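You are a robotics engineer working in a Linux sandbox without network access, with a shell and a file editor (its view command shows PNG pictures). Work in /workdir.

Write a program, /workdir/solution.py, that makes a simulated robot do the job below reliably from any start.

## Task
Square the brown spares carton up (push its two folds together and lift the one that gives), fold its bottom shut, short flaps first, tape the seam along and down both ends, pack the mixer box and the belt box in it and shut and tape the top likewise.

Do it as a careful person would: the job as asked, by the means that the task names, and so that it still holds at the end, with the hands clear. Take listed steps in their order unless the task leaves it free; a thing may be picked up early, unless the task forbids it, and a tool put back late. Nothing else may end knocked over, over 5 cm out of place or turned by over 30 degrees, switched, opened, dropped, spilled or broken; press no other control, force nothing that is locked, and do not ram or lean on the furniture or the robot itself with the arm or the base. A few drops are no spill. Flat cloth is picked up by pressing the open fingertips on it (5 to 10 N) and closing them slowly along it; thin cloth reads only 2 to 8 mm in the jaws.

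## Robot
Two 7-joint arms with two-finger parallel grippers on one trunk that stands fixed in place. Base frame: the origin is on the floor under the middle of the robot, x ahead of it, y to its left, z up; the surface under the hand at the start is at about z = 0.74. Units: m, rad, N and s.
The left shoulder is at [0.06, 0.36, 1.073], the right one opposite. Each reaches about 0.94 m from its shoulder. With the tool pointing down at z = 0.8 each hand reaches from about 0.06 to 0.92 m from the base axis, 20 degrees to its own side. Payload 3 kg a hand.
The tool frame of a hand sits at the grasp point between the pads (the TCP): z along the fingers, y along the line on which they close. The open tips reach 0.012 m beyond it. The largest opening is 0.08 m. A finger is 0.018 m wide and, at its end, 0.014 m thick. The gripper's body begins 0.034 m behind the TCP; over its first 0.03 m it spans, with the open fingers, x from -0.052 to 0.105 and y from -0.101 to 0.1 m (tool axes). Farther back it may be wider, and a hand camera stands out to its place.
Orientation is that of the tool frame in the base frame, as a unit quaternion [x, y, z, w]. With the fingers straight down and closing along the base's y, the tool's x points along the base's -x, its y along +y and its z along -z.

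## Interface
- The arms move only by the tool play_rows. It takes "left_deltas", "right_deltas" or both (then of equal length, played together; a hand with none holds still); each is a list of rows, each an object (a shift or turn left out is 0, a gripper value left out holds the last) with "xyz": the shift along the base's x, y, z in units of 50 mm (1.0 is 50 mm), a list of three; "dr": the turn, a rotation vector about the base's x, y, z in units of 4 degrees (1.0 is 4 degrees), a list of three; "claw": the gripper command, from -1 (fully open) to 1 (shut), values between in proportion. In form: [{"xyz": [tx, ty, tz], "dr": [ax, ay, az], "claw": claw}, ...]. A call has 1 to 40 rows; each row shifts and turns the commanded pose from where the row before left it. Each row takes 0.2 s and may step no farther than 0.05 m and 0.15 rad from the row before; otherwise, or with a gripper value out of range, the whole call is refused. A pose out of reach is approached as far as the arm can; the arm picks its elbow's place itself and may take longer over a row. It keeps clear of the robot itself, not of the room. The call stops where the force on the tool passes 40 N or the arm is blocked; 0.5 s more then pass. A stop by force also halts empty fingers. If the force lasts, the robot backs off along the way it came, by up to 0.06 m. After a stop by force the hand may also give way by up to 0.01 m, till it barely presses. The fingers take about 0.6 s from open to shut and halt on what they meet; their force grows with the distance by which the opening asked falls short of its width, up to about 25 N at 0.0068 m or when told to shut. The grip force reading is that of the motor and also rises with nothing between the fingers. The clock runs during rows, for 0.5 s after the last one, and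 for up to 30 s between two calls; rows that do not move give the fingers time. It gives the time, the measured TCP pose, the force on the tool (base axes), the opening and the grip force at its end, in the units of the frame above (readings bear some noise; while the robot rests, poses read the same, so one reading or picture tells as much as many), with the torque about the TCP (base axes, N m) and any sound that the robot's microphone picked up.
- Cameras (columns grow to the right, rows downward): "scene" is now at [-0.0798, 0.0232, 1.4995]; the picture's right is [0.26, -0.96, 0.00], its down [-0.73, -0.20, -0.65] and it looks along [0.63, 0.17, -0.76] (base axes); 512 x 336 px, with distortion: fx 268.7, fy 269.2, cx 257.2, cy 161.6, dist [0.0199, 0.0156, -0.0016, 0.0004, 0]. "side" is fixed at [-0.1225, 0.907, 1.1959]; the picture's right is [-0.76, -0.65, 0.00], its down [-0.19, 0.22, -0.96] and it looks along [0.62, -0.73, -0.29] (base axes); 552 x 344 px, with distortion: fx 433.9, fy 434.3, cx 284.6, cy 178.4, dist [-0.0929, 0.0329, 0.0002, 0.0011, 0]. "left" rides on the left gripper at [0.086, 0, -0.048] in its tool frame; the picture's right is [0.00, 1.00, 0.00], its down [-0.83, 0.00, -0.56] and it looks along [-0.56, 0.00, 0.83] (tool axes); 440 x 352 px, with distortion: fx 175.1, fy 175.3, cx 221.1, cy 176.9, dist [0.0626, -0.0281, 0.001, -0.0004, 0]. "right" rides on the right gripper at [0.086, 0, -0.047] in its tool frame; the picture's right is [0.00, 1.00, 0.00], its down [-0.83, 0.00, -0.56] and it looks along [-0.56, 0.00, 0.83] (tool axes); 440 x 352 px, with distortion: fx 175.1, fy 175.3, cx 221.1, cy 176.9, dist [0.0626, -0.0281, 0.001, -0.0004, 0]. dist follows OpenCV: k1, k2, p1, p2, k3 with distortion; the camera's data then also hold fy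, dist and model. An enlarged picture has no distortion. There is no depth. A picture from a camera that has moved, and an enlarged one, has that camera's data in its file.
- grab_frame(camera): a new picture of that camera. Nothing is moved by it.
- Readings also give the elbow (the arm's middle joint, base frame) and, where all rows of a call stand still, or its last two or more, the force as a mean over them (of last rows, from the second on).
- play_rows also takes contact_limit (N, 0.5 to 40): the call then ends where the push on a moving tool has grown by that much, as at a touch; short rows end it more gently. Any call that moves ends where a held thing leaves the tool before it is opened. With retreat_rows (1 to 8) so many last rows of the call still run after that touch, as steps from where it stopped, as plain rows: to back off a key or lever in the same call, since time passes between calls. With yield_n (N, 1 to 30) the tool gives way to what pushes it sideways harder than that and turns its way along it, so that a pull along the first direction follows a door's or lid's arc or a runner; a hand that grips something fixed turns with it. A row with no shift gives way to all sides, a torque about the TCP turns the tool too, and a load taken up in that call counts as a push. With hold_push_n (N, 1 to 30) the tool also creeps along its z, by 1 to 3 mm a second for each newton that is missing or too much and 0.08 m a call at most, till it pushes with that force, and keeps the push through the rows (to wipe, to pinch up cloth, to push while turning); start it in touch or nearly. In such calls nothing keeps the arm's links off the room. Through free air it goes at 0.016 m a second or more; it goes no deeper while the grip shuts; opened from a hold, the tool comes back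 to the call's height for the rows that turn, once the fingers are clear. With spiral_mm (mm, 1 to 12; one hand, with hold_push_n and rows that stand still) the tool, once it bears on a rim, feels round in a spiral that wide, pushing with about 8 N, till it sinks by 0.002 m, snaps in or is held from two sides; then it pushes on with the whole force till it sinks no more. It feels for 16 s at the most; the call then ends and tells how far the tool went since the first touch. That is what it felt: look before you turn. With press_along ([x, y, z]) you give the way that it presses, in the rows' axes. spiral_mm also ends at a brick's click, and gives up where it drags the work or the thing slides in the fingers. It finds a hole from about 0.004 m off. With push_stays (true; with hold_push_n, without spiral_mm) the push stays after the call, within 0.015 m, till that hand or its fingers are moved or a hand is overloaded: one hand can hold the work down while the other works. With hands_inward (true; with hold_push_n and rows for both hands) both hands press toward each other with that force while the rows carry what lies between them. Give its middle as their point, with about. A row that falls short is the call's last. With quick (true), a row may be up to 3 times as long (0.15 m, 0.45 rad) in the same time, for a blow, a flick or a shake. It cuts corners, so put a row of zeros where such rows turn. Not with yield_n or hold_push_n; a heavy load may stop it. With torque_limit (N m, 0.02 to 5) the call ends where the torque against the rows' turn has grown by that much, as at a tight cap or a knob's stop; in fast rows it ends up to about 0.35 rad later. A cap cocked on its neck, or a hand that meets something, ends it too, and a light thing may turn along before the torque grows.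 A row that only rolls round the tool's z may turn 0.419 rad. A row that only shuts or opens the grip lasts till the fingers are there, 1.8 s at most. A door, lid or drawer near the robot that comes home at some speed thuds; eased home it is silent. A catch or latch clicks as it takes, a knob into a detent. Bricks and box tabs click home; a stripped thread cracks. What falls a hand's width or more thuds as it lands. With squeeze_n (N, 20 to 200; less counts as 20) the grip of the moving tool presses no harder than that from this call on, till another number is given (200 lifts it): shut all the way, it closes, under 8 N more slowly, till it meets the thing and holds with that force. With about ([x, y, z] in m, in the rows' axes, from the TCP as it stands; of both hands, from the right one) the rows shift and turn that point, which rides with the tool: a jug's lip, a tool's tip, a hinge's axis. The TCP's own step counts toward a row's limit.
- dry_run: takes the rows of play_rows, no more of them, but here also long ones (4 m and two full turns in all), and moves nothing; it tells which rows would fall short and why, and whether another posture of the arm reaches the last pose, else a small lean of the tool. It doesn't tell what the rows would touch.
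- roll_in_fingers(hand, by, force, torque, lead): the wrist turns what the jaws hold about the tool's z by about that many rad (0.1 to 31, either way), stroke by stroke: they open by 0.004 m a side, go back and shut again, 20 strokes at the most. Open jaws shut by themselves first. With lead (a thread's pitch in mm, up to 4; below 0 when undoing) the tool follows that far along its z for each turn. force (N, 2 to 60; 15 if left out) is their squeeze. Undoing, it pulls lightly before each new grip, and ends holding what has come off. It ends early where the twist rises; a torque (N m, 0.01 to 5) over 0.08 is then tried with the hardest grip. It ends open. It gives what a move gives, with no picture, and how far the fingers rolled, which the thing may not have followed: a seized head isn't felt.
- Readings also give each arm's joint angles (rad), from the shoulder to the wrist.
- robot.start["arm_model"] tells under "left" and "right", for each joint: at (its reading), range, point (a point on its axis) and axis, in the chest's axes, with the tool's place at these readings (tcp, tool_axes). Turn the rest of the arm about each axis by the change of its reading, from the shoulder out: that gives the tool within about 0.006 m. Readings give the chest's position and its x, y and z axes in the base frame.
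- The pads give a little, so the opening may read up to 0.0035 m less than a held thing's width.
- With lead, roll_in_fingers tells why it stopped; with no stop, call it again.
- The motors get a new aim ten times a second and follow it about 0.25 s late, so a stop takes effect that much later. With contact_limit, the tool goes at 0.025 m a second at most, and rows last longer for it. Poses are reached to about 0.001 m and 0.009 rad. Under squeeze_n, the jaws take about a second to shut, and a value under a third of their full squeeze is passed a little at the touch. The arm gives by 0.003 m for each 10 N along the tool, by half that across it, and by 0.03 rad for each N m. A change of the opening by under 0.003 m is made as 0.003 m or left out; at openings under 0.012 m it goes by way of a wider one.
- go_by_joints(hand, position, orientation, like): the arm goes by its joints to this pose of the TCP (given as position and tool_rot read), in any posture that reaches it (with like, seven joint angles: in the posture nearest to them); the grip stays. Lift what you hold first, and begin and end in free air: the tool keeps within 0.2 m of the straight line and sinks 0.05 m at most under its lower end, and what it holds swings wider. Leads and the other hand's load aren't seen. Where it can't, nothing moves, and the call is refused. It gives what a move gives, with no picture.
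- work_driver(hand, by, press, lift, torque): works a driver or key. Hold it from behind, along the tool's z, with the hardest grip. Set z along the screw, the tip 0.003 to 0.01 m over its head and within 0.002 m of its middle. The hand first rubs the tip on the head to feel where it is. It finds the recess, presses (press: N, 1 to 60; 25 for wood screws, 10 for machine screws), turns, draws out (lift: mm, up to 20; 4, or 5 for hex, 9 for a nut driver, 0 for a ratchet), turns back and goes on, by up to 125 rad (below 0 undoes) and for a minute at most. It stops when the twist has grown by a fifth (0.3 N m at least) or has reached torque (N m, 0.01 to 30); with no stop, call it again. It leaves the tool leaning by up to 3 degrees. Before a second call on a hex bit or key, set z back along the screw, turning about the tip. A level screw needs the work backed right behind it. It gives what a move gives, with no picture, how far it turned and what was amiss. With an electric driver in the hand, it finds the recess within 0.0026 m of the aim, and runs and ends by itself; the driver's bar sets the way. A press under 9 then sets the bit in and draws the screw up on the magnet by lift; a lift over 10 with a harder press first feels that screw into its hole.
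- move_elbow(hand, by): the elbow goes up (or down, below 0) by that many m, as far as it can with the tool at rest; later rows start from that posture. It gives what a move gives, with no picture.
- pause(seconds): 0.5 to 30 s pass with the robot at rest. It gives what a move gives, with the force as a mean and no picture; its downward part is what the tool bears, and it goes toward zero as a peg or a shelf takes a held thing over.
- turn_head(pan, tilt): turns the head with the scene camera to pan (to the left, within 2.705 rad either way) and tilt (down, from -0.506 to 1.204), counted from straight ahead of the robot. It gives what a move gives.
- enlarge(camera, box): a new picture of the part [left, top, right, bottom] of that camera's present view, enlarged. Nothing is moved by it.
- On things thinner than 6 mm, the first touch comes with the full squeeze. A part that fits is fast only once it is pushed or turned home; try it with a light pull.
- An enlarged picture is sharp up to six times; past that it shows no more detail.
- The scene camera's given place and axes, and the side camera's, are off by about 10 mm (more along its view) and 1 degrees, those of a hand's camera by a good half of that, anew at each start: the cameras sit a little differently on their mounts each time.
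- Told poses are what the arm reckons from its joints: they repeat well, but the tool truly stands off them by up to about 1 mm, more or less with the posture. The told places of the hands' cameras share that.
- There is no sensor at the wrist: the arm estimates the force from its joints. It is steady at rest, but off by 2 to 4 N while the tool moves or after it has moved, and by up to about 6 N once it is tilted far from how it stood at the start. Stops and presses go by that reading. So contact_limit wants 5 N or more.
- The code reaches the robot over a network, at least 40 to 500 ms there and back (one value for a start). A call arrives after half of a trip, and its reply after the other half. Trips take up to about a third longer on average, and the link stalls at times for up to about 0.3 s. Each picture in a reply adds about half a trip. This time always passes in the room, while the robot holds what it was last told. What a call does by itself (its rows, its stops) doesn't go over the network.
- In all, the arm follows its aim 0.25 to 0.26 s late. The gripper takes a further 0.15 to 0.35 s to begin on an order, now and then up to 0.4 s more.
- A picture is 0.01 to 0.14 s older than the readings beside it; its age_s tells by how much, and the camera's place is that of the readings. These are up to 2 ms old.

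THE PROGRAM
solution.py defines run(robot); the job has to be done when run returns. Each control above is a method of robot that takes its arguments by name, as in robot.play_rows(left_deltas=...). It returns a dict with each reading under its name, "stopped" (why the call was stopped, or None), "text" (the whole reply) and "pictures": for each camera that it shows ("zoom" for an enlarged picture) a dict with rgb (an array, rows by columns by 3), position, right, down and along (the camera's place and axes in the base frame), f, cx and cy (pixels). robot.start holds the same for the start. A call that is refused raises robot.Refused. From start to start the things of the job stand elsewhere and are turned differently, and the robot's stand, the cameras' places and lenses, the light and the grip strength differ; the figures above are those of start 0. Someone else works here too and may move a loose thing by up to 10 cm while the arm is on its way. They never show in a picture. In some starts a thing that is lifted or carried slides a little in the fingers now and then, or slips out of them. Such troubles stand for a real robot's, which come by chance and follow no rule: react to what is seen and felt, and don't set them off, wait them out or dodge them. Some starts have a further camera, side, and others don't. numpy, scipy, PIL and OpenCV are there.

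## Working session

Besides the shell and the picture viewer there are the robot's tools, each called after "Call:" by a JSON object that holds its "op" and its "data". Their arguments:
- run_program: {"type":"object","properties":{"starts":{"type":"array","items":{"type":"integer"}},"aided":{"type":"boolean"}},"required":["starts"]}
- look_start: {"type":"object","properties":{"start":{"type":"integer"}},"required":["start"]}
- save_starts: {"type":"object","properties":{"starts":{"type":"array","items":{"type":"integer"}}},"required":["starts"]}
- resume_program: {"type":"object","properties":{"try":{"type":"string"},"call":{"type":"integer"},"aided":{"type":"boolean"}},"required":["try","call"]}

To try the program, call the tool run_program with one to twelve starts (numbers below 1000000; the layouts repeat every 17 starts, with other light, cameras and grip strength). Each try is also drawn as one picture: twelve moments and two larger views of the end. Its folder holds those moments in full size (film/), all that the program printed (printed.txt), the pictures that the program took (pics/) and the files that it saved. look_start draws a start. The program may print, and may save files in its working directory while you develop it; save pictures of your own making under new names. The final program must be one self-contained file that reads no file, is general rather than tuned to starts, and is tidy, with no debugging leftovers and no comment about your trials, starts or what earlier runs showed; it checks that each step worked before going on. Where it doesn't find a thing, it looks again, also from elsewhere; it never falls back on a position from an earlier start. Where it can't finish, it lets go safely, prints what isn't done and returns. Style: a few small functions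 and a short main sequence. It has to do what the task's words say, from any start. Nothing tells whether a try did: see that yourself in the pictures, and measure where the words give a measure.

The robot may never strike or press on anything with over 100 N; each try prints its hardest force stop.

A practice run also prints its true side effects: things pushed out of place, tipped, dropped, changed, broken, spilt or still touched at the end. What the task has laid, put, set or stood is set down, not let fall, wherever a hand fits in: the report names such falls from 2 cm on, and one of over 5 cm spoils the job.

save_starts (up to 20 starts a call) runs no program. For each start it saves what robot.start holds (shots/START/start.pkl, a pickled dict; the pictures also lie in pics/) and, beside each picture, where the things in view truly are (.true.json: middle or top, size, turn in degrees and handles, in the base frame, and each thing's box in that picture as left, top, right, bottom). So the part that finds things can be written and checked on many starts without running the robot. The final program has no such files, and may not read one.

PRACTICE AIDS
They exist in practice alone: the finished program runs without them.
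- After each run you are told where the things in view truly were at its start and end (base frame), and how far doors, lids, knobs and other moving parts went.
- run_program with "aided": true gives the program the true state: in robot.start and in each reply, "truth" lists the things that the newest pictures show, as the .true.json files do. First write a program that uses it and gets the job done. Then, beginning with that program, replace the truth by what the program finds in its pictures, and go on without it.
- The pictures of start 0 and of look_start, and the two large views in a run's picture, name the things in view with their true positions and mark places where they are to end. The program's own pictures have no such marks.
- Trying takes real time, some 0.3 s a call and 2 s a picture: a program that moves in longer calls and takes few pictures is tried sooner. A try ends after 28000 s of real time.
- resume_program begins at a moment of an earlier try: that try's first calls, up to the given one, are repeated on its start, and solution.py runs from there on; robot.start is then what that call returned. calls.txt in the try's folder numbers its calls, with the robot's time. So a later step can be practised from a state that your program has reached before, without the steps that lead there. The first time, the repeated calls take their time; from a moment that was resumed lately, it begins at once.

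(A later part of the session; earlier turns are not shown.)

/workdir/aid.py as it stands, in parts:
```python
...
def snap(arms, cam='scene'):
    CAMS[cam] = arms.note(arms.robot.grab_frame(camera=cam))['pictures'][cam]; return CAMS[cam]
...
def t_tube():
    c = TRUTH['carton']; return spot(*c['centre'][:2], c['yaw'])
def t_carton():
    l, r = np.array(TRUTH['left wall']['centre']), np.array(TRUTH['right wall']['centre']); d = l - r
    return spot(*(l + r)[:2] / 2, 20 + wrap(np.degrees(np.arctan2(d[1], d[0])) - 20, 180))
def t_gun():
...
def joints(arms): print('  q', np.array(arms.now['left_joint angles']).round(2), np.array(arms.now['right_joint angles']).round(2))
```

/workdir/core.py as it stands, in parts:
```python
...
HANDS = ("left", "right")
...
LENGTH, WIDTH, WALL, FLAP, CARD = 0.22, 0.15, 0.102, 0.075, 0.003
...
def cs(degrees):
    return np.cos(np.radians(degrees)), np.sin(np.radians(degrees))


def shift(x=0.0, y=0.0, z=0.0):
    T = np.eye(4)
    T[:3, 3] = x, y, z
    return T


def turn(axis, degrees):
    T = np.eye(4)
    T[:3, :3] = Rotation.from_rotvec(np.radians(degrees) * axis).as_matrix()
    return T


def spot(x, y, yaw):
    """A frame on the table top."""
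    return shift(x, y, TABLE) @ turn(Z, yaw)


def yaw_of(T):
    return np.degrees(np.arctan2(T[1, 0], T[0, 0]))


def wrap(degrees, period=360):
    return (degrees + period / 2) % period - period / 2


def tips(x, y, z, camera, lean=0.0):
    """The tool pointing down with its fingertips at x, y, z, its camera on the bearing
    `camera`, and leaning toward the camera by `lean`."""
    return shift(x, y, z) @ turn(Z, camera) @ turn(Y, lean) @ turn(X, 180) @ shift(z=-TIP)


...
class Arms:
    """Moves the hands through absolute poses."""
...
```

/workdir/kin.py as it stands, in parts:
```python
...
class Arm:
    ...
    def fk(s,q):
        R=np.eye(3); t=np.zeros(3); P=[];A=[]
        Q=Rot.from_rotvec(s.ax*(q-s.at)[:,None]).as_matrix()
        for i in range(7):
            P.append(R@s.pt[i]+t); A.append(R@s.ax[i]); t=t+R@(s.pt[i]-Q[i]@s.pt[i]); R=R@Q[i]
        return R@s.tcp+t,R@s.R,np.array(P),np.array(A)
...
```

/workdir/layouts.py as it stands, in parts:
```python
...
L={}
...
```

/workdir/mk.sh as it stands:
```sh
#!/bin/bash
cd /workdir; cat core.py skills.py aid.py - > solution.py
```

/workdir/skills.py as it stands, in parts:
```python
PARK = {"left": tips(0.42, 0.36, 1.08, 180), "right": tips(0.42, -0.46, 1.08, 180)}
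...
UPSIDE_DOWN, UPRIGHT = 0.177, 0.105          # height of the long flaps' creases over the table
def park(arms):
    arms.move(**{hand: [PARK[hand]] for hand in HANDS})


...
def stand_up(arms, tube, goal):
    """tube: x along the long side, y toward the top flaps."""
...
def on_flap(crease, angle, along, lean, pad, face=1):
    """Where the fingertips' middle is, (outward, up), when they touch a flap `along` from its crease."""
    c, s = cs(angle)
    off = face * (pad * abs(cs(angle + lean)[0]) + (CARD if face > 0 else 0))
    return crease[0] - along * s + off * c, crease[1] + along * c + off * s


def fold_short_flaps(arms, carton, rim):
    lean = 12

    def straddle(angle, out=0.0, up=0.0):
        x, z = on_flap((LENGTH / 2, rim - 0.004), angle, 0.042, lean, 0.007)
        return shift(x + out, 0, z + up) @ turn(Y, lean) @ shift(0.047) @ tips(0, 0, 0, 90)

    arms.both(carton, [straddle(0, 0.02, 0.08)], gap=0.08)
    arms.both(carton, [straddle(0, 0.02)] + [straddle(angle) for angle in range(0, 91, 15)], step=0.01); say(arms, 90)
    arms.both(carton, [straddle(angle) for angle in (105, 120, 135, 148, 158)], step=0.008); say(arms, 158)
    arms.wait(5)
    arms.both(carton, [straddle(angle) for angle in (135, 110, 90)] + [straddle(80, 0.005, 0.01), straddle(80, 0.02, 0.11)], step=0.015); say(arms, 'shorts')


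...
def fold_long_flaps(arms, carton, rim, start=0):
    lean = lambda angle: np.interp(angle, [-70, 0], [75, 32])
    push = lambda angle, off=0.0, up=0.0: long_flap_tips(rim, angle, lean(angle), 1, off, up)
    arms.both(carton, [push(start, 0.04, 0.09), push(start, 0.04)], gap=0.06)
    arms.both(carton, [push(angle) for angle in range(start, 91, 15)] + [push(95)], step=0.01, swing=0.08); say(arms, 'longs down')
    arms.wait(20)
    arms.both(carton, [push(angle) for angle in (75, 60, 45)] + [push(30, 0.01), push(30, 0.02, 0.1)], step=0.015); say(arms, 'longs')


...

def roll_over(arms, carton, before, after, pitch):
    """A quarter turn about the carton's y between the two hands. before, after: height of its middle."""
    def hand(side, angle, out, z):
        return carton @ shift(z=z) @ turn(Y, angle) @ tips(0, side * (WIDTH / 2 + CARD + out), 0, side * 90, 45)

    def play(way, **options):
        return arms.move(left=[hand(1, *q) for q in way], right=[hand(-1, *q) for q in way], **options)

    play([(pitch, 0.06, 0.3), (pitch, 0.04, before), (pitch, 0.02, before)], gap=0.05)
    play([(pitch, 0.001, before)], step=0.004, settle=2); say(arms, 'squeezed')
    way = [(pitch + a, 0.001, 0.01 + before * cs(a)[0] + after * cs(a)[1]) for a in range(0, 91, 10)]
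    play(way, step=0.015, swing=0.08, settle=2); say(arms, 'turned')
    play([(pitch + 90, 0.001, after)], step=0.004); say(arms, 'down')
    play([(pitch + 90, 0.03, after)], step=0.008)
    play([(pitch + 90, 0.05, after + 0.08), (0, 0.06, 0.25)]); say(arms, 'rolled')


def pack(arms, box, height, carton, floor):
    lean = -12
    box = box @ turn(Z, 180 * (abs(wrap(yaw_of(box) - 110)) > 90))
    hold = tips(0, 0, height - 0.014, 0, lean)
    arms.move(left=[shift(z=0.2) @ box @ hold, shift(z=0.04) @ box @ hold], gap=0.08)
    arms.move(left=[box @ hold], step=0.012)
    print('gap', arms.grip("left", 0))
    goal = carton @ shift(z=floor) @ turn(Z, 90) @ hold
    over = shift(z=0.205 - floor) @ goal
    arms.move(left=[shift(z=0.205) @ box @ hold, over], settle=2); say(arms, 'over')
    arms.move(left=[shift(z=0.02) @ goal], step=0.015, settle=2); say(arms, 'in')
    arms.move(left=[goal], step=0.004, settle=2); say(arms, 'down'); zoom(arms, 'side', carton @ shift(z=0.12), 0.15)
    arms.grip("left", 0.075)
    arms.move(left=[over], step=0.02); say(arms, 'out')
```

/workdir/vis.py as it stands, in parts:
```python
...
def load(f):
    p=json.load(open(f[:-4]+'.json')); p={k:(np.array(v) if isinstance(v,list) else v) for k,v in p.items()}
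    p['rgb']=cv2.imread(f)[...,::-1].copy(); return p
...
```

```bash
cd /workdir; cat kin.py layouts.py; python3 - <<'E'
from layouts import L
import numpy as np, pickle
for i in range(17):
    d=L[i]; out=[]
    for k,t in d.items():
        if 'carton' in k and k!='brown spares carton': continue
        if 'goal' in k: continue
        c=t.get('centre'); out.append('%s(%.2f,%.2f,%d)'%(k.split()[-2][:5] if ' ' in k else k[:5],c[0],c[1],t.get('yaw',0)))
    s=pickle.load(open('shots/%d/start.pkl'%i,'rb'))
    print(i,*sorted(out),'chest',np.round(s['chest position'],3), 'side' in s['pictures'])
E
```

```text
import pickle,numpy as np
from scipy.spatial.transform import Rotation as Rot
S=pickle.load(open('/workdir/shots/1/start.pkl','rb')); CH=np.array([0,0,1.073])
class Arm:
    def __init__(s,h):
        m=S['arm_model'][h]; s.at=np.array(m['at']); s.lim=np.array(m['range']); s.pt=np.array(m['point'])+CH; s.ax=np.array(m['axis']); s.ax/=np.linalg.norm(s.ax,axis=1)[:,None]
        s.tcp=np.array(m['tcp'])+CH; s.R=Rot.from_matrix(np.array(m['tool_axes']).T).as_matrix(); s.home=s.at.copy()
    def fk(s,q):
        R=np.eye(3); t=np.zeros(3); P=[];A=[]
        Q=Rot.from_rotvec(s.ax*(q-s.at)[:,None]).as_matrix()
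        for i in range(7):
            P.append(R@s.pt[i]+t); A.append(R@s.ax[i]); t=t+R@(s.pt[i]-Q[i]@s.pt[i]); R=R@Q[i]
        return R@s.tcp+t,R@s.R,np.array(P),np.array(A)
    def ik(s,q,p,R,it=12,null=0.0):
        q=q.copy()
        for _ in range(it):
            p0,R0,P,A=s.fk(q); e=np.r_[p-p0,Rot.from_matrix(R@R0.T).as_rotvec()]
            J=np.vstack([np.cross(A,p0-P).T,A.T]); Ji=J.T@np.linalg.inv(J@J.T+1e-5*np.eye(6))
            g=np.exp(-(q-s.lim[:,0])/0.25)-np.exp(-(s.lim[:,1]-q)/0.25)
            q=q+Ji@e+null*(np.eye(7)-Ji@J)@np.clip(g,-1,1)
            if np.abs(e).max()<1e-4 and not null: break
        return q
    def follow(s,q,W,null=0.0):
        out=[]; p0,R0=s.fk(q)[:2]
        for p,R in W:
            rv=Rot.from_matrix(R@R0.T).as_rotvec(); k=int(max(1,np.linalg.norm(p-p0)/0.04,np.linalg.norm(rv)/0.13))
            for f in np.arange(1,k+1)/k: q=s.ik(q,p0+f*(p-p0),Rot.from_rotvec(rv*f).as_matrix()@R0,3,null)
            q=s.ik(q,p,R); out.append(q); p0,R0=p,R
        return np.array(out)
    def margin(s,Q):
        m=np.minimum(Q-s.lim[:,0],s.lim[:,1]-Q); i=np.unravel_index(m.argmin(),m.shape); return '%5.2f(j%d,w%d)'%(m.min(),i[1]+1,i[0])
import json,glob,numpy as np
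L={}
for i in range(17):
    T={}
    for f in glob.glob('/workdir/shots/%d/pics/*.true.json'%i):
        for t in json.load(open(f))['things']: T[t['name']]=t
    L[i]=T
if __name__=='__main__':
    for i,T in L.items():
        s='%2d'%i
        for k in ('brown spares carton','mixer box','belt box','red tape gun','leaflet'):
            t=T.get(k); s+=' | %s'%('%.2f %5.2f %4d'%(*t['centre'][:2],t['yaw']) if t else '      -        ')
        print(s,[(k,T[k]['centre'][:2]) for k in T if 'carton' not in k and k not in ('mixer box','belt box','red tape gun','leaflet')])
0 belt(0.44,0.29,155) mixer(0.66,0.24,-178) spare(0.59,-0.00,-15) tape(0.54,-0.28,8) chest [-0.    -0.     1.073] True
1 belt(0.74,0.25,80) mixer(0.56,0.24,63) spare(0.58,-0.04,-90) tape(0.62,-0.44,10) chest [ 0.    -0.     1.073] True
2 belt(0.59,0.25,57) mixer(0.47,0.14,94) spare(0.65,0.01,-83) tape(0.67,-0.38,24) chest [-0.     0.     1.073] True
3 belt(0.69,0.08,16) invoi(0.99,0.33,-90) leafl(0.97,-0.22,-98) mixer(0.49,0.12,168) spare(0.57,-0.13,-109) tape(0.57,-0.57,22) chest [0.    0.    1.073] True
4 belt(0.50,0.07,49) leafl(0.94,-0.17,-93) mixer(0.60,0.20,153) spare(0.60,-0.13,-72) tape(0.62,-0.51,-9) chest [-0.    -0.     1.073] True
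5 belt(0.55,0.22,-42) mixer(0.70,0.18,-11) spare(0.67,-0.10,-73) tape(0.60,-0.45,0) chest [-0.     0.     1.073] True
6 belt(0.48,0.05,154) mixer(0.67,0.18,172) spare(0.58,-0.14,-90) tape(0.62,-0.54,10) chest [ 0.    -0.     1.073] True
7 belt(0.59,0.10,107) invoi(0.94,0.33,-90) mixer(0.40,0.10,-134) spare(0.53,-0.12,-73) chest [ 0.    -0.     1.073] True
8 belt(0.71,0.26,-93) mixer(0.53,0.24,154) spare(0.65,0.04,-68) tape(0.66,-0.40,-13) chest [ 0.    -0.     1.073] True
9 belt(0.47,0.13,120) invoi(0.94,0.43,-90) leafl(0.87,-0.04,-103) mixer(0.65,0.17,5) spare(0.43,-0.07,-80) tape(0.52,-0.45,34) chest [ 0.    -0.     1.073] True
10 belt(0.66,0.08,-141) mixer(0.53,0.22,-85) spare(0.55,-0.14,-88) tape(0.64,-0.52,35) chest [ 0.    -0.     1.073] True
11 belt(0.54,0.07,44) invoi(0.89,0.33,-90) leafl(0.88,-0.18,-74) mixer(0.48,0.20,45) tape(0.57,-0.54,19) chest [ 0.    -0.     1.073] True
12 belt(0.55,0.08,134) invoi(0.89,0.33,-90) mixer(0.37,0.06,103) spare(0.53,-0.15,-90) tape(0.58,-0.53,6) chest [0.    0.    1.073] True
13 belt(0.80,-0.12,-169) mixer(0.67,0.07,-23) spare(0.60,-0.15,-80) tape(0.69,-0.55,9) chest [ 0.    -0.     1.073] True
14 belt(0.56,0.06,164) invoi(0.89,0.33,-90) leafl(0.84,-0.14,-87) mixer(0.30,0.12,-85) spare(0.37,-0.12,-94) tape(0.49,-0.48,23) chest [-0.     0.     1.073] True
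15 belt(0.63,0.23,101) mixer(0.49,0.15,-90) spare(0.66,-0.07,-115) tape(0.58,-0.53,26) chest [-0.    -0.     1.073] True
16 belt(0.55,0.09,-157) invoi(0.84,0.33,-90) leafl(0.84,-0.11,-89) mixer(0.33,0.16,-162) spare(0.43,-0.12,-111) tape(0.41,-0.51,22) chest [-0.    -0.     1.073] True
```

View /workdir/pics/layouts.png

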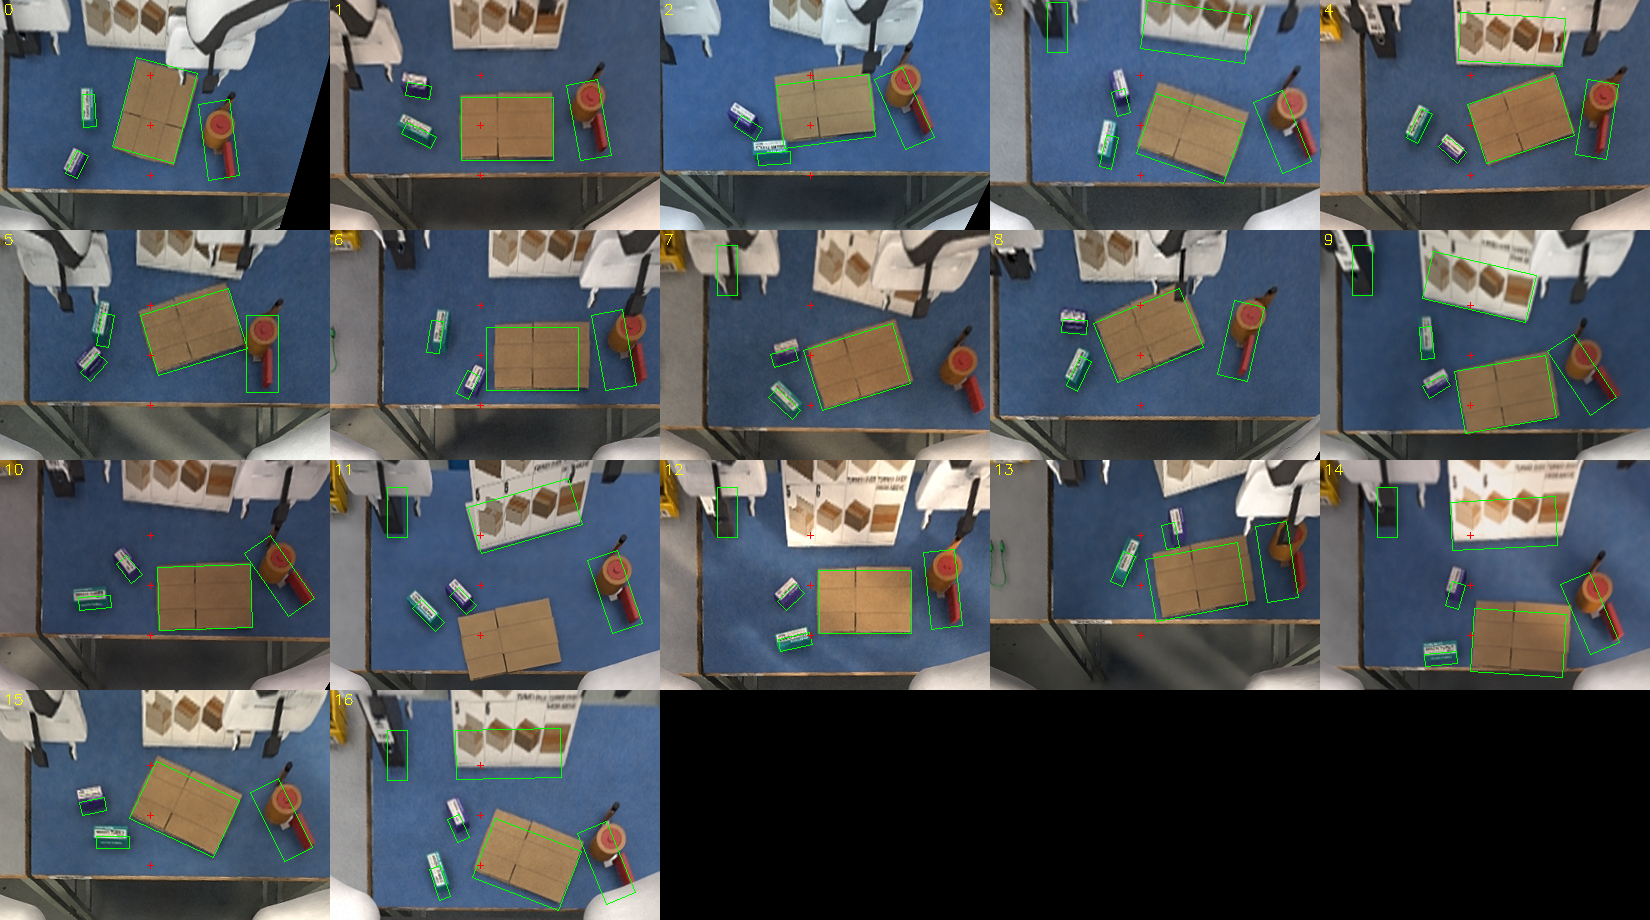

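```bash
cd /workdir; sed -n '/^def run/,$p' runs/018_start1/solution.py; grep -n "def shorts" -A16 runs/018_start1/solution.py; tail -n 12 runs/018_start1/printed.txt | cut -c1-200; python3 - <<'E'
from kin import *
for h in ('left','right'):
    a=Arm(h); print(a.lim.T.round(2)); print(a.fk(a.home)[2].round(3), a.home.round(2))
E
```

```text
def run(robot):
    b=Bot(robot); b.snap('side')
    b.by('left',[-0.1,0.1,0.03])
    shorts(b,162,0,tau=8)
    b.note(b.r.pause(seconds=10)); b.say('later')
    b.path(left=([0.5,0.25,1.1],DOWN),right=([0.5,-0.35,1.1],DOWN)); b.zoom('scene',[0.58,-0.06,0.9],0.2); b.say('end')
142:def shorts(b,top,hold,d=0.045,tau=12):
143-    O,zr,a,n=upright(b)
144-    def H(sg,g,off=0,up=0):
145-        out=sg*a; ct,st=cs(tau); cg,sgm=cs(g)
146-        zt=-ct*Z-st*out; inw=-ct*out+st*Z
147-        along=cg*Z-sgm*out; nor=cg*out+sgm*Z
148-        C=O+0.11*out+(zr-TZ)*Z+d*along+(0.003+off+0.007*abs(inw@nor))*nor+up*Z
149-        return C-0.047*inw-0.012*zt,frame(zt,x=-n)
150-    def both(L,**kw): return b.path(left=[H(1,*q) for q in L],right=[H(-1,*q) for q in L],**kw)
151-    both([(0,0.02,0.07)],gl=0.08,gr=0.08)
152-    both([(0,0.02,0),(0,0)]+[(g,) for g in np.arange(15,91,15)],step=0.01); b.say(90)
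153-    both([(105,),(120,)],step=0.01); b.say(120)
154-    for g in range(130,top+1,8):
155-        both([(g,)],step=0.005,hold=2); b.say(g)
156-        if b.last['stopped'] or np.linalg.norm(b.F('left'))>18: break
157-    b.zoom('side',O+0.18*Z,0.2)
158-    if hold: b.note(b.r.pause(seconds=hold))
90 t156 L [0.497 0.021 0.924] [-2.8  2.4  6.3] R [ 0.66  -0.139  0.925] [ 4.4 -2.1  5. ] | lbf=85 lw=89 rbf=84 rw=89 [0.524, -0.114, 0.866] y-44 t90
120 t158 L [0.496 0.021 0.905] [-0.8  1.9  5.7] R [ 0.661 -0.14   0.905] [ 1.1 -0.8  5. ] | lbf=112 lw=89 rbf=112 rw=89 [0.524, -0.114, 0.866] y-44 t90
130 t160 L [0.495 0.023 0.898] [-0.4  0.4  4.9] R [ 0.662 -0.141  0.899] [-1.   0.   5.1] | lbf=122 lw=89 rbf=121 rw=89 [0.524, -0.114, 0.866] y-44 t90
138 t161 L [0.492 0.026 0.893] [-0.5 -1.   5.3] R [ 0.664 -0.143  0.894] [-0.9  1.3  4.1] | lbf=131 lw=89 rbf=129 rw=89 [0.524, -0.114, 0.866] y-44 t90
146 t163 L [0.489 0.028 0.888] [0.9 0.1 4.9] R [ 0.667 -0.146  0.889] [-1.8  1.5  3. ] | lbf=138 lw=89 rbf=137 rw=89 [0.524, -0.114, 0.866] y-44 t90
154 t165 L [0.486 0.031 0.884] [ 1.3 -0.9  5. ] R [ 0.67  -0.149  0.884] [-2.4  2.2  2.5] | lbf=147 lw=89 rbf=145 rw=89 [0.524, -0.114, 0.866] y-44 t90
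162 t167 L [0.482 0.035 0.88 ] [ 2.4 -1.5  3.4] R [ 0.674 -0.153  0.88 ] [-1.4  0.9  2.2] | lbf=156 lw=89 rbf=154 rw=89 [0.524, -0.114, 0.866] y-44 t90
rel t171 L [0.495 0.022 1.04 ] [-0.5  0.2  0.4] R [ 0.661 -0.14   1.04 ] [ 0.6 -0.5 -0.4] | lbf=89 lw=89 rbf=88 rw=89 [0.523, -0.114, 0.866] y-44 t90
later t182 L [0.495 0.022 1.04 ] [-0.7  0.2  0.5] R [ 0.661 -0.14   1.04 ] [ 0.4 -0.4  0. ] | lbf=89 lw=89 rbf=88 rw=89 [0.523, -0.114, 0.866] y-44 t90
end t184 L [0.5  0.25 1.1 ] [-0.3  0.4  1.7] R [ 0.501 -0.35   1.1  ] [ 0.2 -1.3 -0.6] | lbf=89 lw=89 rbf=88 rw=89 [0.523, -0.114, 0.866] y-44 t90
[[-2.86 -1.73 -2.86  0.1  -2.86 -0.58 -3.65]
 [ 2.86  1.73  2.86  3.04  2.86  3.12  2.08]]
[[ 0.06   0.36   1.073]
 [ 0.06   0.36   1.073]
 [-0.018  0.366  1.379]
 [ 0.061  0.352  1.4  ]
 [ 0.403  0.297  1.214]
 [ 0.403  0.297  1.214]
 [ 0.49   0.283  1.107]] [ 0.08 -0.25  0.1   2.52  0.03  0.87  0.15]
[[-2.86 -1.73 -2.86  0.1  -2.86 -0.58 -3.65]
 [ 2.86  1.73  2.86  3.04  2.86  3.12  2.08]]
[[ 0.06  -0.36   1.073]
 [ 0.06  -0.36   1.073]
 [ 0.11  -0.344  1.385]
 [ 0.185 -0.314  1.371]
 [ 0.532 -0.172  1.252]
 [ 0.532 -0.172  1.252]
 [ 0.613 -0.139  1.145]] [ 0.31  0.17  0.07  1.93 -0.01  1.05  0.39]
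```

View /workdir/runs/030_start1/film.png

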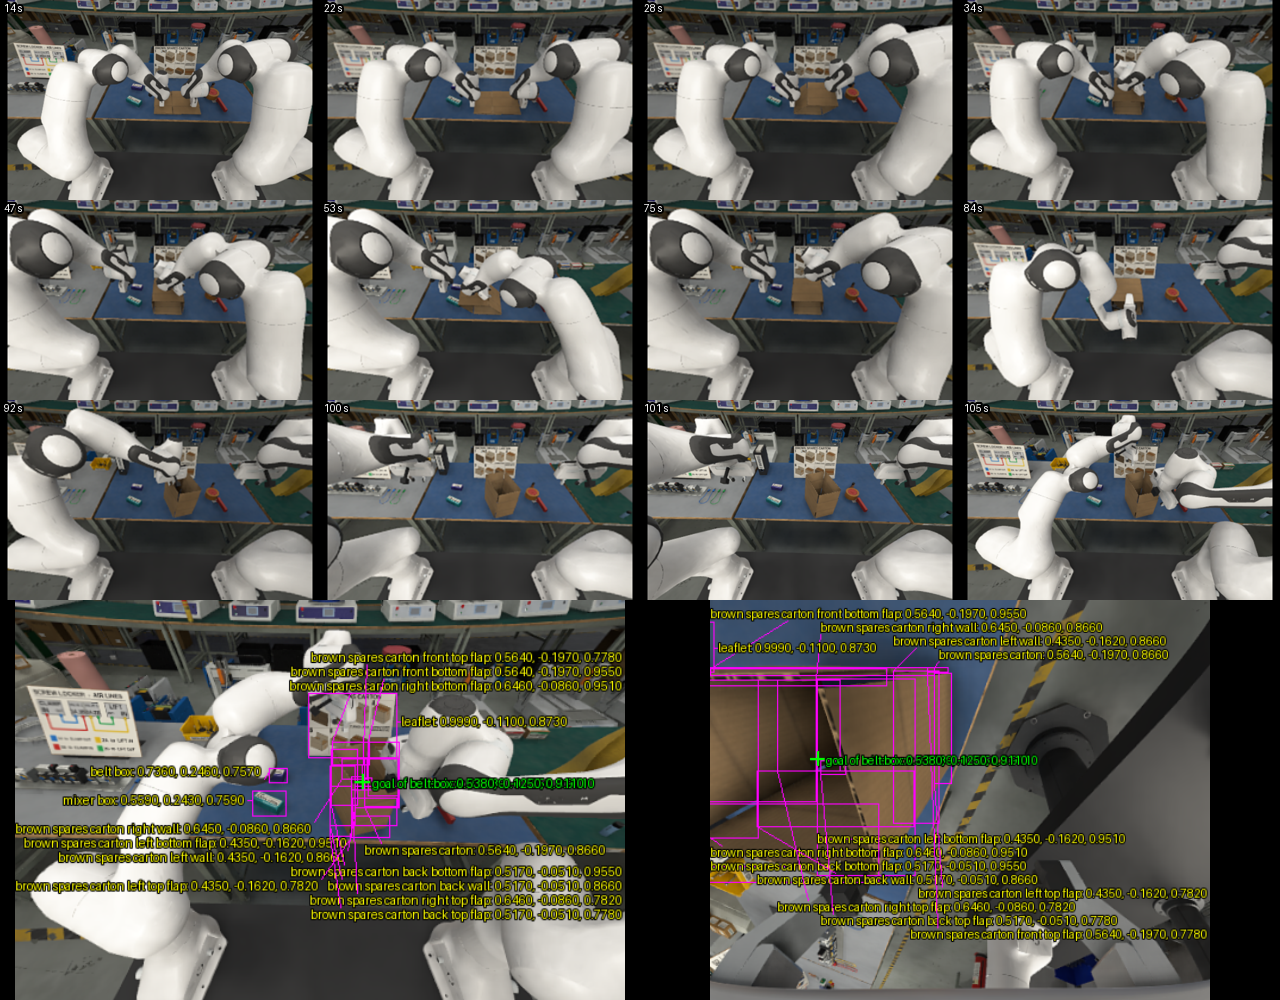

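```bash
cd /workdir; cat > reach.py <<'E'
"""offline reach check: fake arms record paths; best of a few seed postures"""
import numpy as np, sys
from kin import Arm
exec(open('core.py').read()); exec(open('skills.py').read())
say=gsay=zoom=joints=lambda *a,**k:None
ARM={h:Arm(h) for h in HANDS}
for a in ARM.values(): a.lim[3,0]=0.55
class Fake:
    def __init__(s): s.W={h:[] for h in HANDS}; s.now={'left_finger_gap':0,'right_finger_gap':0}
    def move(s,**k):
        P={h:k[h] for h in HANDS if h in k}; n=max(map(len,P.values()))
        for i in range(n):
            for h in HANDS: s.W[h].append(P[h][min(i,len(P[h])-1)] if h in P else None)
        return True
    both=Arms.both
    def grip(s,*a): return 0
    def wait(s,*a): pass
def follow(h,W,swivel):
    a=ARM[h]; W=[T for T in W if T is not None]
    if not W: return None
    sg=1 if h=='left' else -1
    d=W[0][:2,3]-[0.06,0.36*sg]; b=np.arctan2(d[1],d[0]); best=None
    for q7 in (-2.5,-0.8,0.9):
        q=np.array([b-swivel,0.1,swivel,2.0,0,1.1,q7]); p0,R0=a.fk(q)[:2]
        if Rotation.from_matrix(W[0][:3,:3]@R0.T).magnitude()>2.2: continue
        Q=a.follow(q,[(T[:3,3],T[:3,:3]) for T in W],null=0.05)
        err=max(np.linalg.norm(a.fk(q)[0]-T[:3,3]) for q,T in zip(Q,W))
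        m=np.minimum(Q-a.lim[:,0],a.lim[:,1]-Q); i=np.unravel_index(m.argmin(),m.shape); v=m.min() if err<0.002 else -9
        if best is None or v>best[0]: best=(v,i[1]+1,i[0],Q)
    return best or (-9,0,0,None)
def check(fn,*args,**kw):
    f=Fake(); fn(f,*args,**kw); out=[]
    for h in HANDS:
        r=[follow(h,f.W[h],s) for s in (0,)]
        r=r[0]
        out.append('      -    ' if r is None else '%5.2f j%d w%-2d'%r[:3])
    return ' '.join(out)
E
python3 - <<'E'
exec(open('reach.py').read())
import builtins; print_=print
def shorts(arms,carton,rim,flip):
    lean=12
    def st(side,angle,out=0.0,up=0.0):
        x, z = on_flap((LENGTH / 2, rim - 0.004), angle, 0.042, lean, 0.007)
        return carton@shift(side*(x+out),0,z+up)@turn(Y,side*lean)@tips(side*0.047,0,0,cam)
    cam=90 if yaw_of(carton)>10 else 270
    w=[(0,0.02,0.08),(0,0.02),(90,),(158,),(80,0.02,0.11)]
    arms.move(left=[st(flip,*q) for q in w],right=[st(-flip,*q) for q in w])
for O in ((0.55,-0.08),(0.55,-0.16)):
  for yaw in (-60,-45,-30,-15,0,20):
    C=spot(*O,yaw)
    print(O,'%4d'%yaw,'| sh',check(shorts,C,UPSIDE_DOWN,-1),'| lo',check(fold_long_flaps,C,UPSIDE_DOWN),'| tape',check(tape_seam,C,UPSIDE_DOWN),'| tape2',check(tape_seam,C,UPRIGHT),'| roll',check(roll_over,C,0.126,0.113,-45),flush=True)
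E
```

```text
(0.55, -0.08)  -60 | sh  0.49 j4 w1   0.97 j4 w2  | lo  0.20 j4 w0   0.12 j4 w1  | tape  0.45 j4 w9  -0.93 j6 w3  | tape2  0.46 j4 w9  -0.83 j5 w1  | roll -9.00 j7 w16 -0.97 j7 w9 
(0.55, -0.08)  -45 | sh  0.45 j4 w1   1.07 j4 w0  | lo  0.77 j4 w0   0.24 j4 w1  | tape  0.46 j4 w9  -0.96 j6 w21 | tape2  0.48 j4 w9  -1.07 j6 w21 | roll -9.00 j3 w17 -0.61 j6 w1 
(0.55, -0.08)  -30 | sh  0.51 j4 w1   0.82 j4 w0  | lo  1.12 j4 w0   0.34 j4 w1  | tape  0.48 j4 w9  -0.11 j5 w21 | tape2  0.34 j3 w9  -0.10 j5 w21 | roll  0.23 j7 w3  -0.56 j7 w3 
(0.55, -0.08)  -15 | sh  0.47 j7 w0   0.54 j4 w0  | lo  1.02 j4 w1   0.49 j4 w1  | tape  0.48 j4 w9   0.08 j4 w21 | tape2  0.41 j3 w9   0.10 j4 w20 | roll  0.05 j7 w3  -0.21 j7 w3 
(0.55, -0.08)    0 | sh  0.17 j7 w0   0.21 j4 w0  | lo  0.81 j4 w1   0.68 j4 w1  | tape  0.40 j3 w9   0.06 j4 w21 | tape2  0.47 j3 w9   0.10 j4 w20 | roll -0.14 j7 w3   0.01 j7 w3 
(0.55, -0.08)   20 | sh  0.78 j2 w3  -9.00 j4 w2  | lo  0.61 j4 w1   0.89 j4 w9  | tape  0.43 j7 w3   0.29 j4 w21 | tape2  0.40 j7 w3   0.32 j4 w20 | roll -0.56 j6 w1   0.12 j7 w3 
(0.55, -0.16)  -60 | sh  0.51 j7 w3   0.92 j4 w2  | lo -9.00 j4 w9   0.04 j4 w1  | tape -9.00 j4 w9  -0.89 j6 w21 | tape2  0.21 j4 w8  -1.05 j6 w21 | roll -9.00 j4 w17 -0.91 j6 w15
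(0.55, -0.16)  -45 | sh  0.58 j3 w3   1.06 j4 w2  | lo  0.54 j4 w0   0.18 j4 w1  | tape  0.48 j4 w9  -1.03 j6 w21 | tape2  0.48 j4 w9  -1.14 j6 w21 | roll -9.00 j7 w17 -0.75 j6 w1 
(0.55, -0.16)  -30 | sh  0.64 j7 w4   0.90 j4 w0  | lo  0.97 j4 w14  0.31 j4 w1  | tape  0.48 j4 w9   0.04 j4 w21 | tape2  0.39 j3 w9   0.05 j4 w20 | roll -9.00 j4 w17 -0.36 j7 w3 
(0.55, -0.16)  -15 | sh  0.38 j7 w0   0.69 j4 w0  | lo  1.13 j2 w9   0.48 j4 w1  | tape  0.42 j3 w9  -0.06 j4 w21 | tape2  0.44 j3 w9  -0.03 j4 w20 | roll  0.05 j7 w3  -0.02 j7 w1 
(0.55, -0.16)    0 | sh  0.07 j7 w0   0.52 j4 w0  | lo  0.92 j4 w1   0.68 j4 w2  | tape  0.47 j3 w9   0.01 j4 w21 | tape2  0.48 j4 w9   0.06 j4 w20 | roll -0.17 j7 w1   0.02 j7 w3 
(0.55, -0.16)   20 | sh  0.63 j3 w3   0.39 j4 w0  | lo  0.72 j4 w1   0.83 j4 w9  | tape  0.43 j7 w3   0.33 j4 w21 | tape2  0.38 j7 w3   0.36 j4 w20 | roll -0.17 j5 w1   0.11 j7 w3 /workdir/kin.py:19: RuntimeWarning: overflow encountered in exp
  g=np.exp(-(q-s.lim[:,0])/0.25)-np.exp(-(s.lim[:,1]-q)/0.25)
```

```bash
cd /workdir; cat >> reach.py <<'E'
np.seterr(all='ignore')
def chain(h,q):
    p,R,P,A=ARM[h].fk(q); z=R[:,2]; K=[P[0],P[3],P[4],p-0.222*z,p-0.11*z]
    return np.vstack([np.linspace(a,b,6) for a,b in zip(K,K[1:])])
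def check(fn,*args,**kw):
    f=Fake(); fn(f,*args,**kw); out=[]; Q={}
    for h in HANDS:
        r=follow(h,f.W[h],0); out.append('     -     ' if r is None else '%5.2f j%d w%-2d'%r[:3])
        if r and r[3] is not None:
            k=np.cumsum([T is not None for T in f.W[h]])-1; Q[h]=[r[3][i] if i>=0 else None for i in k]
    if len(Q)==2:
        D=[np.linalg.norm(chain('left',a)[:,None]-chain('right',b)[None],axis=2).min() for a,b in zip(Q['left'],Q['right']) if a is not None and b is not None]
        out.append('d%.2f'%min(D))
    return ' '.join(out)
E
python3 - <<'E'
exec(open('reach.py').read())
def shorts(arms,carton,rim,ln,lf,camL):
    def st(side,lean,cam,angle,out=0.0,up=0.0):
        x, z = on_flap((LENGTH / 2, rim - 0.004), angle, 0.042, lean, 0.007)
        return carton@shift(side*(x+out),0,z+up)@turn(Y,side*lean)@tips(side*0.047,0,0,cam)
    w=[(0,0.015,0.06),(0,0.015),(90,),(158,),(80,0.02,0.11)]
    arms.move(left=[st(-1,ln,camL,*q) for q in w],right=[st(1,lf,270,*q) for q in w])
def roll(arms,carton,pitch,cam,lean,sg):
    hand=lambda side,a,z: carton @ shift(z=z) @ turn(Y, sg*a) @ tips(0, side * (WIDTH / 2 + CARD), 0, side * cam, lean)
    w=[(0,0.3),(pitch,0.126),(pitch+45,0.17),(pitch+90,0.113)]
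    arms.move(left=[hand(1,*q) for q in w],right=[hand(-1,*q) for q in w])
for O in ((0.565,-0.07),(0.565,-0.13),(0.565,-0.19)):
  for yaw in (-20,-10,0,10):
    C=spot(*O,yaw)
    print(O,'%4d'%yaw,'| sh',check(shorts,C,UPSIDE_DOWN,25,-5,90),'| lo',check(fold_long_flaps,C,UPRIGHT,-65),'| tape',check(tape_seam,C,UPSIDE_DOWN),'| tape2',check(tape_seam,C,UPRIGHT),flush=True)
C=spot(0.565,-0.12,-10)
for cam,lean in ((90,45),(90,30),(-90,-68)):
  for pitch in (-70,-45,-20): print(cam,lean,pitch,check(roll,C,pitch,cam,lean,1))
E
```

```text
(0.565, -0.07)  -20 | sh  0.43 j4 w1   0.92 j4 w0  d0.22 | lo  0.92 j2 w1   0.41 j4 w0  d0.17 | tape  0.51 j4 w9   0.18 j4 w21 d0.23 | tape2  0.37 j3 w9   0.19 j4 w20 d0.23
(0.565, -0.07)  -10 | sh  0.53 j4 w1   0.83 j4 w0  d0.19 | lo  0.99 j4 w5   0.60 j4 w0  d0.17 | tape  0.48 j4 w9   0.11 j4 w21 d0.23 | tape2  0.42 j3 w9   0.14 j4 w20 d0.23
(0.565, -0.07)    0 | sh  0.66 j4 w1   0.74 j4 w0  d0.15 | lo  0.80 j4 w0   0.75 j4 w6  d0.17 | tape  0.38 j3 w9   0.11 j4 w21 d0.23 | tape2  0.45 j3 w9   0.15 j4 w20 d0.23
(0.565, -0.07)   10 | sh  0.81 j4 w1   0.68 j4 w0  d0.12 | lo  0.62 j4 w0   0.86 j4 w7  d0.17 | tape  0.43 j3 w9   0.19 j4 w21 d0.20 | tape2  0.48 j4 w9   0.23 j4 w20 d0.20
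(0.565, -0.13)  -20 | sh  0.55 j3 w3   1.02 j4 w0  d0.21 | lo  0.88 j2 w1   0.44 j4 w0  d0.17 | tape  0.49 j4 w9   0.05 j4 w21 d0.23 | tape2  0.41 j3 w9   0.07 j4 w20 d0.23
(0.565, -0.13)  -10 | sh  0.71 j4 w1   0.94 j4 w0  d0.18 | lo  1.00 j2 w2   0.62 j4 w6  d0.17 | tape  0.41 j3 w9   0.02 j4 w21 d0.23 | tape2  0.45 j3 w9   0.05 j4 w20 d0.23
(0.565, -0.13)    0 | sh  0.80 j2 w3   0.88 j4 w0  d0.14 | lo  0.85 j4 w0   0.72 j4 w7  d0.17 | tape  0.45 j3 w9   0.07 j4 w21 d0.21 | tape2  0.47 j3 w9   0.11 j4 w20 d0.21
(0.565, -0.13)   10 | sh  0.68 j2 w3   0.84 j4 w0  d0.10 | lo  0.68 j4 w0   0.82 j4 w9  d0.17 | tape  0.48 j4 w9   0.19 j4 w21 d0.18 | tape2  0.48 j4 w9   0.23 j4 w20 d0.18
(0.565, -0.19)  -20 | sh  0.62 j3 w3   1.06 j4 w2  d0.21 | lo  0.81 j2 w2   0.50 j4 w0  d0.17 | tape  0.41 j3 w9  -0.05 j4 w21 d0.23 | tape2  0.43 j3 w9  -0.02 j4 w20 d0.23
(0.565, -0.19)  -10 | sh  0.76 j3 w3   1.02 j4 w0  d0.16 | lo  0.94 j2 w2   0.61 j4 w6  d0.17 | tape  0.45 j3 w9  -0.03 j4 w21 d0.22 | tape2  0.46 j3 w9   0.01 j4 w20 d0.22
(0.565, -0.19)    0 | sh  0.66 j2 w3   0.98 j4 w0  d0.12 | lo  0.92 j4 w0   0.71 j4 w7  d0.17 | tape  0.48 j4 w9   0.07 j4 w21 d0.19 | tape2  0.48 j4 w9   0.11 j4 w20 d0.19
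(0.565, -0.19)   10 | sh  0.63 j3 w3   0.95 j4 w0  d0.09 | lo  0.78 j4 w0   0.80 j4 w15 d0.17 | tape  0.48 j4 w9   0.23 j4 w21 d0.16 | tape2  0.48 j4 w9   0.26 j4 w20 d0.16
90 45 -70 -0.75 j7 w1  -0.61 j7 w1  d0.33
90 45 -45 -0.21 j7 w1  -0.07 j7 w1  d0.33
90 45 -20  0.52 j4 w3   0.59 j4 w1  d0.33
90 30 -70 -0.50 j6 w1  -0.79 j7 w1  d0.27
90 30 -45 -0.06 j6 w1  -0.30 j7 w1  d0.28
90 30 -20 -9.00 j4 w3   0.61 j4 w1  d0.28
-90 -68 -70  0.95 j5 w1   0.53 j4 w1  d0.38
-90 -68 -45  0.52 j7 w3   0.56 j4 w1  d0.38
-90 -68 -20  0.11 j7 w3   0.42 j7 w3  d0.38
```

```bash
cd /workdir; python3 - <<'E'
s=open('skills.py').read()
s=s.replace('''def fold_short_flaps(arms, carton, rim):
    lean = 12
''','''def fold_short_flaps(arms, carton, rim):
    lean, carton = 12, carton @ turn(Z, 180)
''').replace("@ shift(0.047) @ tips(0, 0, 0, 90)","@ shift(0.047) @ tips(0, 0, 0, 270)").replace("[straddle(0, 0.02, 0.08)], gap=0.08","[straddle(0, 0.015, 0.06)], gap=0.08").replace("[straddle(0, 0.02)] + [","[straddle(0, 0.015)] + [")
s=s.replace("np.interp(angle, [-70, 0], [75, 32])","np.interp(angle, [-50, 0], [50, 32])")
a=s.index('def roll_over'); b=s.index('def pack')
s=s[:a]+'''def roll_over(arms, carton, long, high, grip, pitch):
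    """A quarter turn about the carton's y between the two hands. long, high: its size as it stands."""
    def hand(side, angle, out, up=0.0):
        c, s = cs(angle)
        middle = carton @ shift(z=up + (high * c + long * s) / 2) @ turn(Y, angle)
        return middle @ shift(grip[0], 0, grip[1] - high / 2) @ turn(Y, pitch) @ tips(0, side * (WIDTH / 2 + CARD + out), 0, -side * 90, -65)

    def play(way, **options):
        return arms.move(left=[hand(1, *q) for q in way], right=[hand(-1, *q) for q in way], **options)

    play([(0, 0.06, 0.12), (0, 0.04), (0, 0.022)], gap=0.05)
    play([(0, 0.0005)], step=0.004, settle=2); say(arms, 'squeezed')
    play([(angle, 0.0005, 0.01) for angle in range(0, 91, 10)], step=0.015, swing=0.08, settle=2); say(arms, 'turned')
    play([(90, 0.0005)], step=0.004); say(arms, 'down')
    play([(90, 0.03)], step=0.008)
    play([(90, 0.05, 0.03), (90, 0.06, 0.12)]); say(arms, 'rolled')


def turn_over(arms, carton):
    long, high = LENGTH + 2 * CARD, UPSIDE_DOWN + CARD
    roll_over(arms, carton, long, high, (-0.04, 0.145), -45)
    roll_over(arms, carton, high, long, (0.005, 0.17), -80)


'''+s[b:]
open('skills.py','w').write(s)
s=open('aid.py').read()
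s=s.replace("20 + wrap(np.degrees(np.arctan2(d[1], d[0])) - 20, 180)","wrap(np.degrees(np.arctan2(d[1], d[0])), 180)")
open('aid.py','w').write(s)
E
python3 - <<'E'
exec(open('reach.py').read())
for O in ((0.565,-0.07),(0.565,-0.14)):
    C=spot(*O,-10)
    print(O,'| sh',check(fold_short_flaps,C,UPSIDE_DOWN),'| lo',check(fold_long_flaps,C,UPRIGHT,-50),'| roll',check(turn_over,C),'| up',check(stand_up,spot(0.57,-0.04,-90),C),'| spread',check(spread_long_flaps,C),flush=True)
E
./mk.sh <<'E'
def run(robot):
    arms=Arms(robot); snap(arms,'side'); joints(arms)
    arms.move(right=[PARK['right']]); joints(arms)
    stand_up(arms,t_tube(),spot(0.565,-0.11,-10)); joints(arms); park(arms); joints(arms); snap(arms); say(arms,'stood'); print(t_carton()[:3,3],yaw_of(t_carton()))
    fold_short_flaps(arms,t_carton(),UPSIDE_DOWN); joints(arms)
    fold_long_flaps(arms,t_carton(),UPSIDE_DOWN); joints(arms); park(arms); snap(arms); joints(arms)
E
```

```text
0
(0.565, -0.07) | sh  0.62 j4 w1   0.35 j4 w0  d0.19 | lo  0.97 j4 w0   0.57 j4 w0  d0.17 | roll  0.30 j7 w17  0.32 j4 w0  d0.38 | up -0.12 j2 w2       -      | spread  0.96 j4 w8   0.62 j4 w7  d0.19
0
(0.565, -0.14) | sh  0.84 j4 w1   0.56 j4 w0  d0.17 | lo  1.03 j4 w0   0.60 j4 w0  d0.17 | roll  0.24 j7 w17  0.32 j4 w0  d0.38 | up -0.12 j2 w2       -      | spread  1.05 j2 w10  0.59 j4 w12 d0.19
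```

Call:
{"op": "resume_program", "data": {"try": "029_start1", "call": 17, "aided": true}}

```text
start 1: the program ran to its end; ended at 158 s after 21 calls; force stops 0; side effects: none; picture: runs/031_start1/film.png
truly, at the start (base frame, m): brown spares carton middle [0.585, -0.035, 0.742], turned -90.0 degrees; mixer box middle [0.559, 0.243, 0.759], turned 63.0 degrees; brown spares carton inside top [0.54, -0.035, 0.818], turned -90.0 degrees; belt box middle [0.736, 0.246, 0.757], turned 80.0 degrees; brown spares carton back wall middle [0.585, -0.185, 0.751], turned to 178.0 degrees (shut 90.0, open 0.0); brown spares carton back top flap middle [0.674, -0.185, 0.751], turned to 0.0 degrees (shut 90.0, open 0.0); brown spares carton right wall middle [0.585, -0.22, 0.744], turned to 2.0 degrees (shut 90.0, open 0.0); brown spares carton right top flap middle [0.67, -0.22, 0.744], turned to -0.0 degrees (shut 90.0, open 0.0); brown spares carton back bottom flap middle [0.496, -0.185, 0.751], turned to 0.0 degrees (shut 90.0, open 0.0); brown spares carton front top flap middle [0.674, -0.035, 0.742], turned to 0.0 degrees (shut 90.0, open 0.0); brown spares carton left wall middle [0.585, 0.0, 0.748], turned to 2.0 degrees (shut 90.0, open 0.0); brown spares carton right bottom flap middle [0.5, -0.22, 0.744], turned to -0.0 degrees (shut 90.0, open 0.0); brown spares carton left top flap middle [0.67, 0.0, 0.748], turned to 0.0 degrees (shut 90.0, open 0.0); brown spares carton front bottom flap middle [0.496, -0.035, 0.742], turned to 0.0 degrees (shut 90.0, open 0.0); brown spares carton left bottom flap middle [0.5, 0.0, 0.748], turned to 0.0 degrees (shut 90.0, open 0.0); red tape gun middle [0.619, -0.436, 0.769], turned 10.0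 degrees
truly, at the end (base frame, m): brown spares carton middle [0.536, -0.181, 0.866], turned -10.0 degrees; mixer box middle [0.559, 0.243, 0.759], turned 63.0 degrees; brown spares carton inside top [0.549, -0.105, 0.911], turned -10.0 degrees; belt box middle [0.736, 0.246, 0.757], turned 80.0 degrees; brown spares carton front bottom flap middle [0.541, -0.151, 0.94], turned to 53.3 degrees (shut 90.0, open 0.0); red tape gun middle [0.619, -0.436, 0.769], turned 10.0 degrees; brown spares carton left bottom flap middle [0.476, -0.092, 0.915], turned to 87.3 degrees (shut 90.0, open 0.0); brown spares carton front top flap middle [0.536, -0.181, 0.778], turned to -0.0 degrees (shut 90.0, open 0.0); brown spares carton left wall middle [0.438, -0.086, 0.866], turned to 90.1 degrees (shut 90.0, open 0.0); brown spares carton right bottom flap middle [0.622, -0.118, 0.907], turned to 98.7 degrees (shut 90.0, open 0.0); brown spares carton back bottom flap middle [0.556, -0.059, 0.94], turned to 53.2 degrees (shut 90.0, open 0.0)
truly, parts that move: brown spares carton back wall turns from 90 (shut) to 0 (open) degrees: 178 at the start, 87.3 to 178 on the way, 89.9 at the end; brown spares carton back top flap turns from 90 (shut) to 0 (open) degrees: 0 at the start, 0 to 1.8 on the way, 1.5 at the end; brown spares carton right wall turns from 90 (shut) to 0 (open) degrees: 2 at the start, 2 to 92.7 on the way, 90.1 at the end; brown spares carton right top flap turns from 90 (shut) to 0 (open) degrees: -0 at the start, -0 to -0 on the way, 0 at the end; brown spares carton back bottom flap turns from 90 (shut) to 0 (open) degrees: 0 at the start, -2.3 to 90.3 on the way, 53.2 at the end; brown spares carton front top flap turns from 90 (shut) to 0 (open) degrees: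 0 at the start, -0.3 to 0.8 on the way, -0 at the end; brown spares carton left wall turns from 90 (shut) to 0 (open) degrees: 2 at the start, 2 to 92.7 on the way, 90.1 at the end; brown spares carton right bottom flap turns from 90 (shut) to 0 (open) degrees: -0 at the start, -0 to 165 on the way, 98.7 at the end
  q [-0.04  0.18  0.2   2.33 -0.06  0.64 -1.36] [ 0.93  0.32 -0.44  1.96 -0.56  1.34 -0.83]
  q [-0.04  0.18  0.2   2.33 -0.06  0.64 -1.36] [ 0.48 -0.72 -0.66  2.54 -0.44  1.23  0.1 ]
at flap t84 L [0. 1. 1.] R [ 0.  0. -0.] | lw=92 [0.573, -0.035, 0.742] y-90 t0
0.0031
hang t92 L [-0.  2.  0.] R [ 0. -0. -1.] | Bb=-2 lw=88 [0.541, -0.181, 0.872] y-10 t87
down t94 L [-1.  1.  3.] R [ 0. -0. -1.] | lw=88 [0.54, -0.183, 0.867] y-10 t90
free t97 L [-1. -1. -0.] R [ 1.  0. -0.] | lw=88 [0.54, -0.183, 0.866] y-10 t90
  q [-0.04  0.44  0.83  1.64 -0.34  1.22  0.68] [ 0.48 -0.71 -0.66  2.54 -0.44  1.23  0.1 ]
  q [-0.42 -0.66  0.37  2.59  0.25  1.18 -0.22] [ 0.48 -0.71 -0.66  2.54 -0.44  1.23  0.1 ]
stood t100 L [ 1. -1.  1.] R [ 1. -1.  0.] | lw=88 [0.54, -0.183, 0.866] y-10 t90
[ 0.555 -0.107  0.74 ] -10.052544827076872
90 t110 L [-2.  2.  6.] R [ 2. -1.  7.] | lbf=86 lw=89 rbf=80 [0.531, -0.182, 0.866] y-10 t90
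158 t112 L [4. 0. 6.] R [-3.  0.  3.] | lbf=141 lw=89 rbf=165 [0.531, -0.182, 0.866] y-10 t90
shorts t122 L [0. 1. 1.] R [-0.  0. -1.] | lbf=85 lw=89 rbf=98 [0.534, -0.182, 0.866] y-10 t90
  q [-0.09  0.06  1.02  2.17 -0.27  0.81 -0.65] [ 0.77  0.62 -0.62  1.36  0.43  1.48 -1.28]
longs down t129 L [0. 4. 8.] R [-3. -6. 10.] | Bb=89 Bt=1 fbf=90 lbf=90 lw=90 rbf=98 [0.536, -0.181, 0.866] y-10 t90
longs t154 L [-0.  0. -0.] R [ 0.  1. -1.] | Bb=53 Bt=1 fbf=53 lbf=87 lw=90 rbf=98 [0.536, -0.181, 0.866] y-10 t90
  q [-0.31  0.25  0.92  1.95  0.42  0.85 -1.43] [ 0.97 -0.29 -0.71  2.4   0.45  0.77 -1.44]
  q [-0.76 -0.78  0.64  2.58  0.46  1.26 -0.41] [ 0.11 -0.59 -0.34  2.56 -0.21  1.15 -0.09]
```

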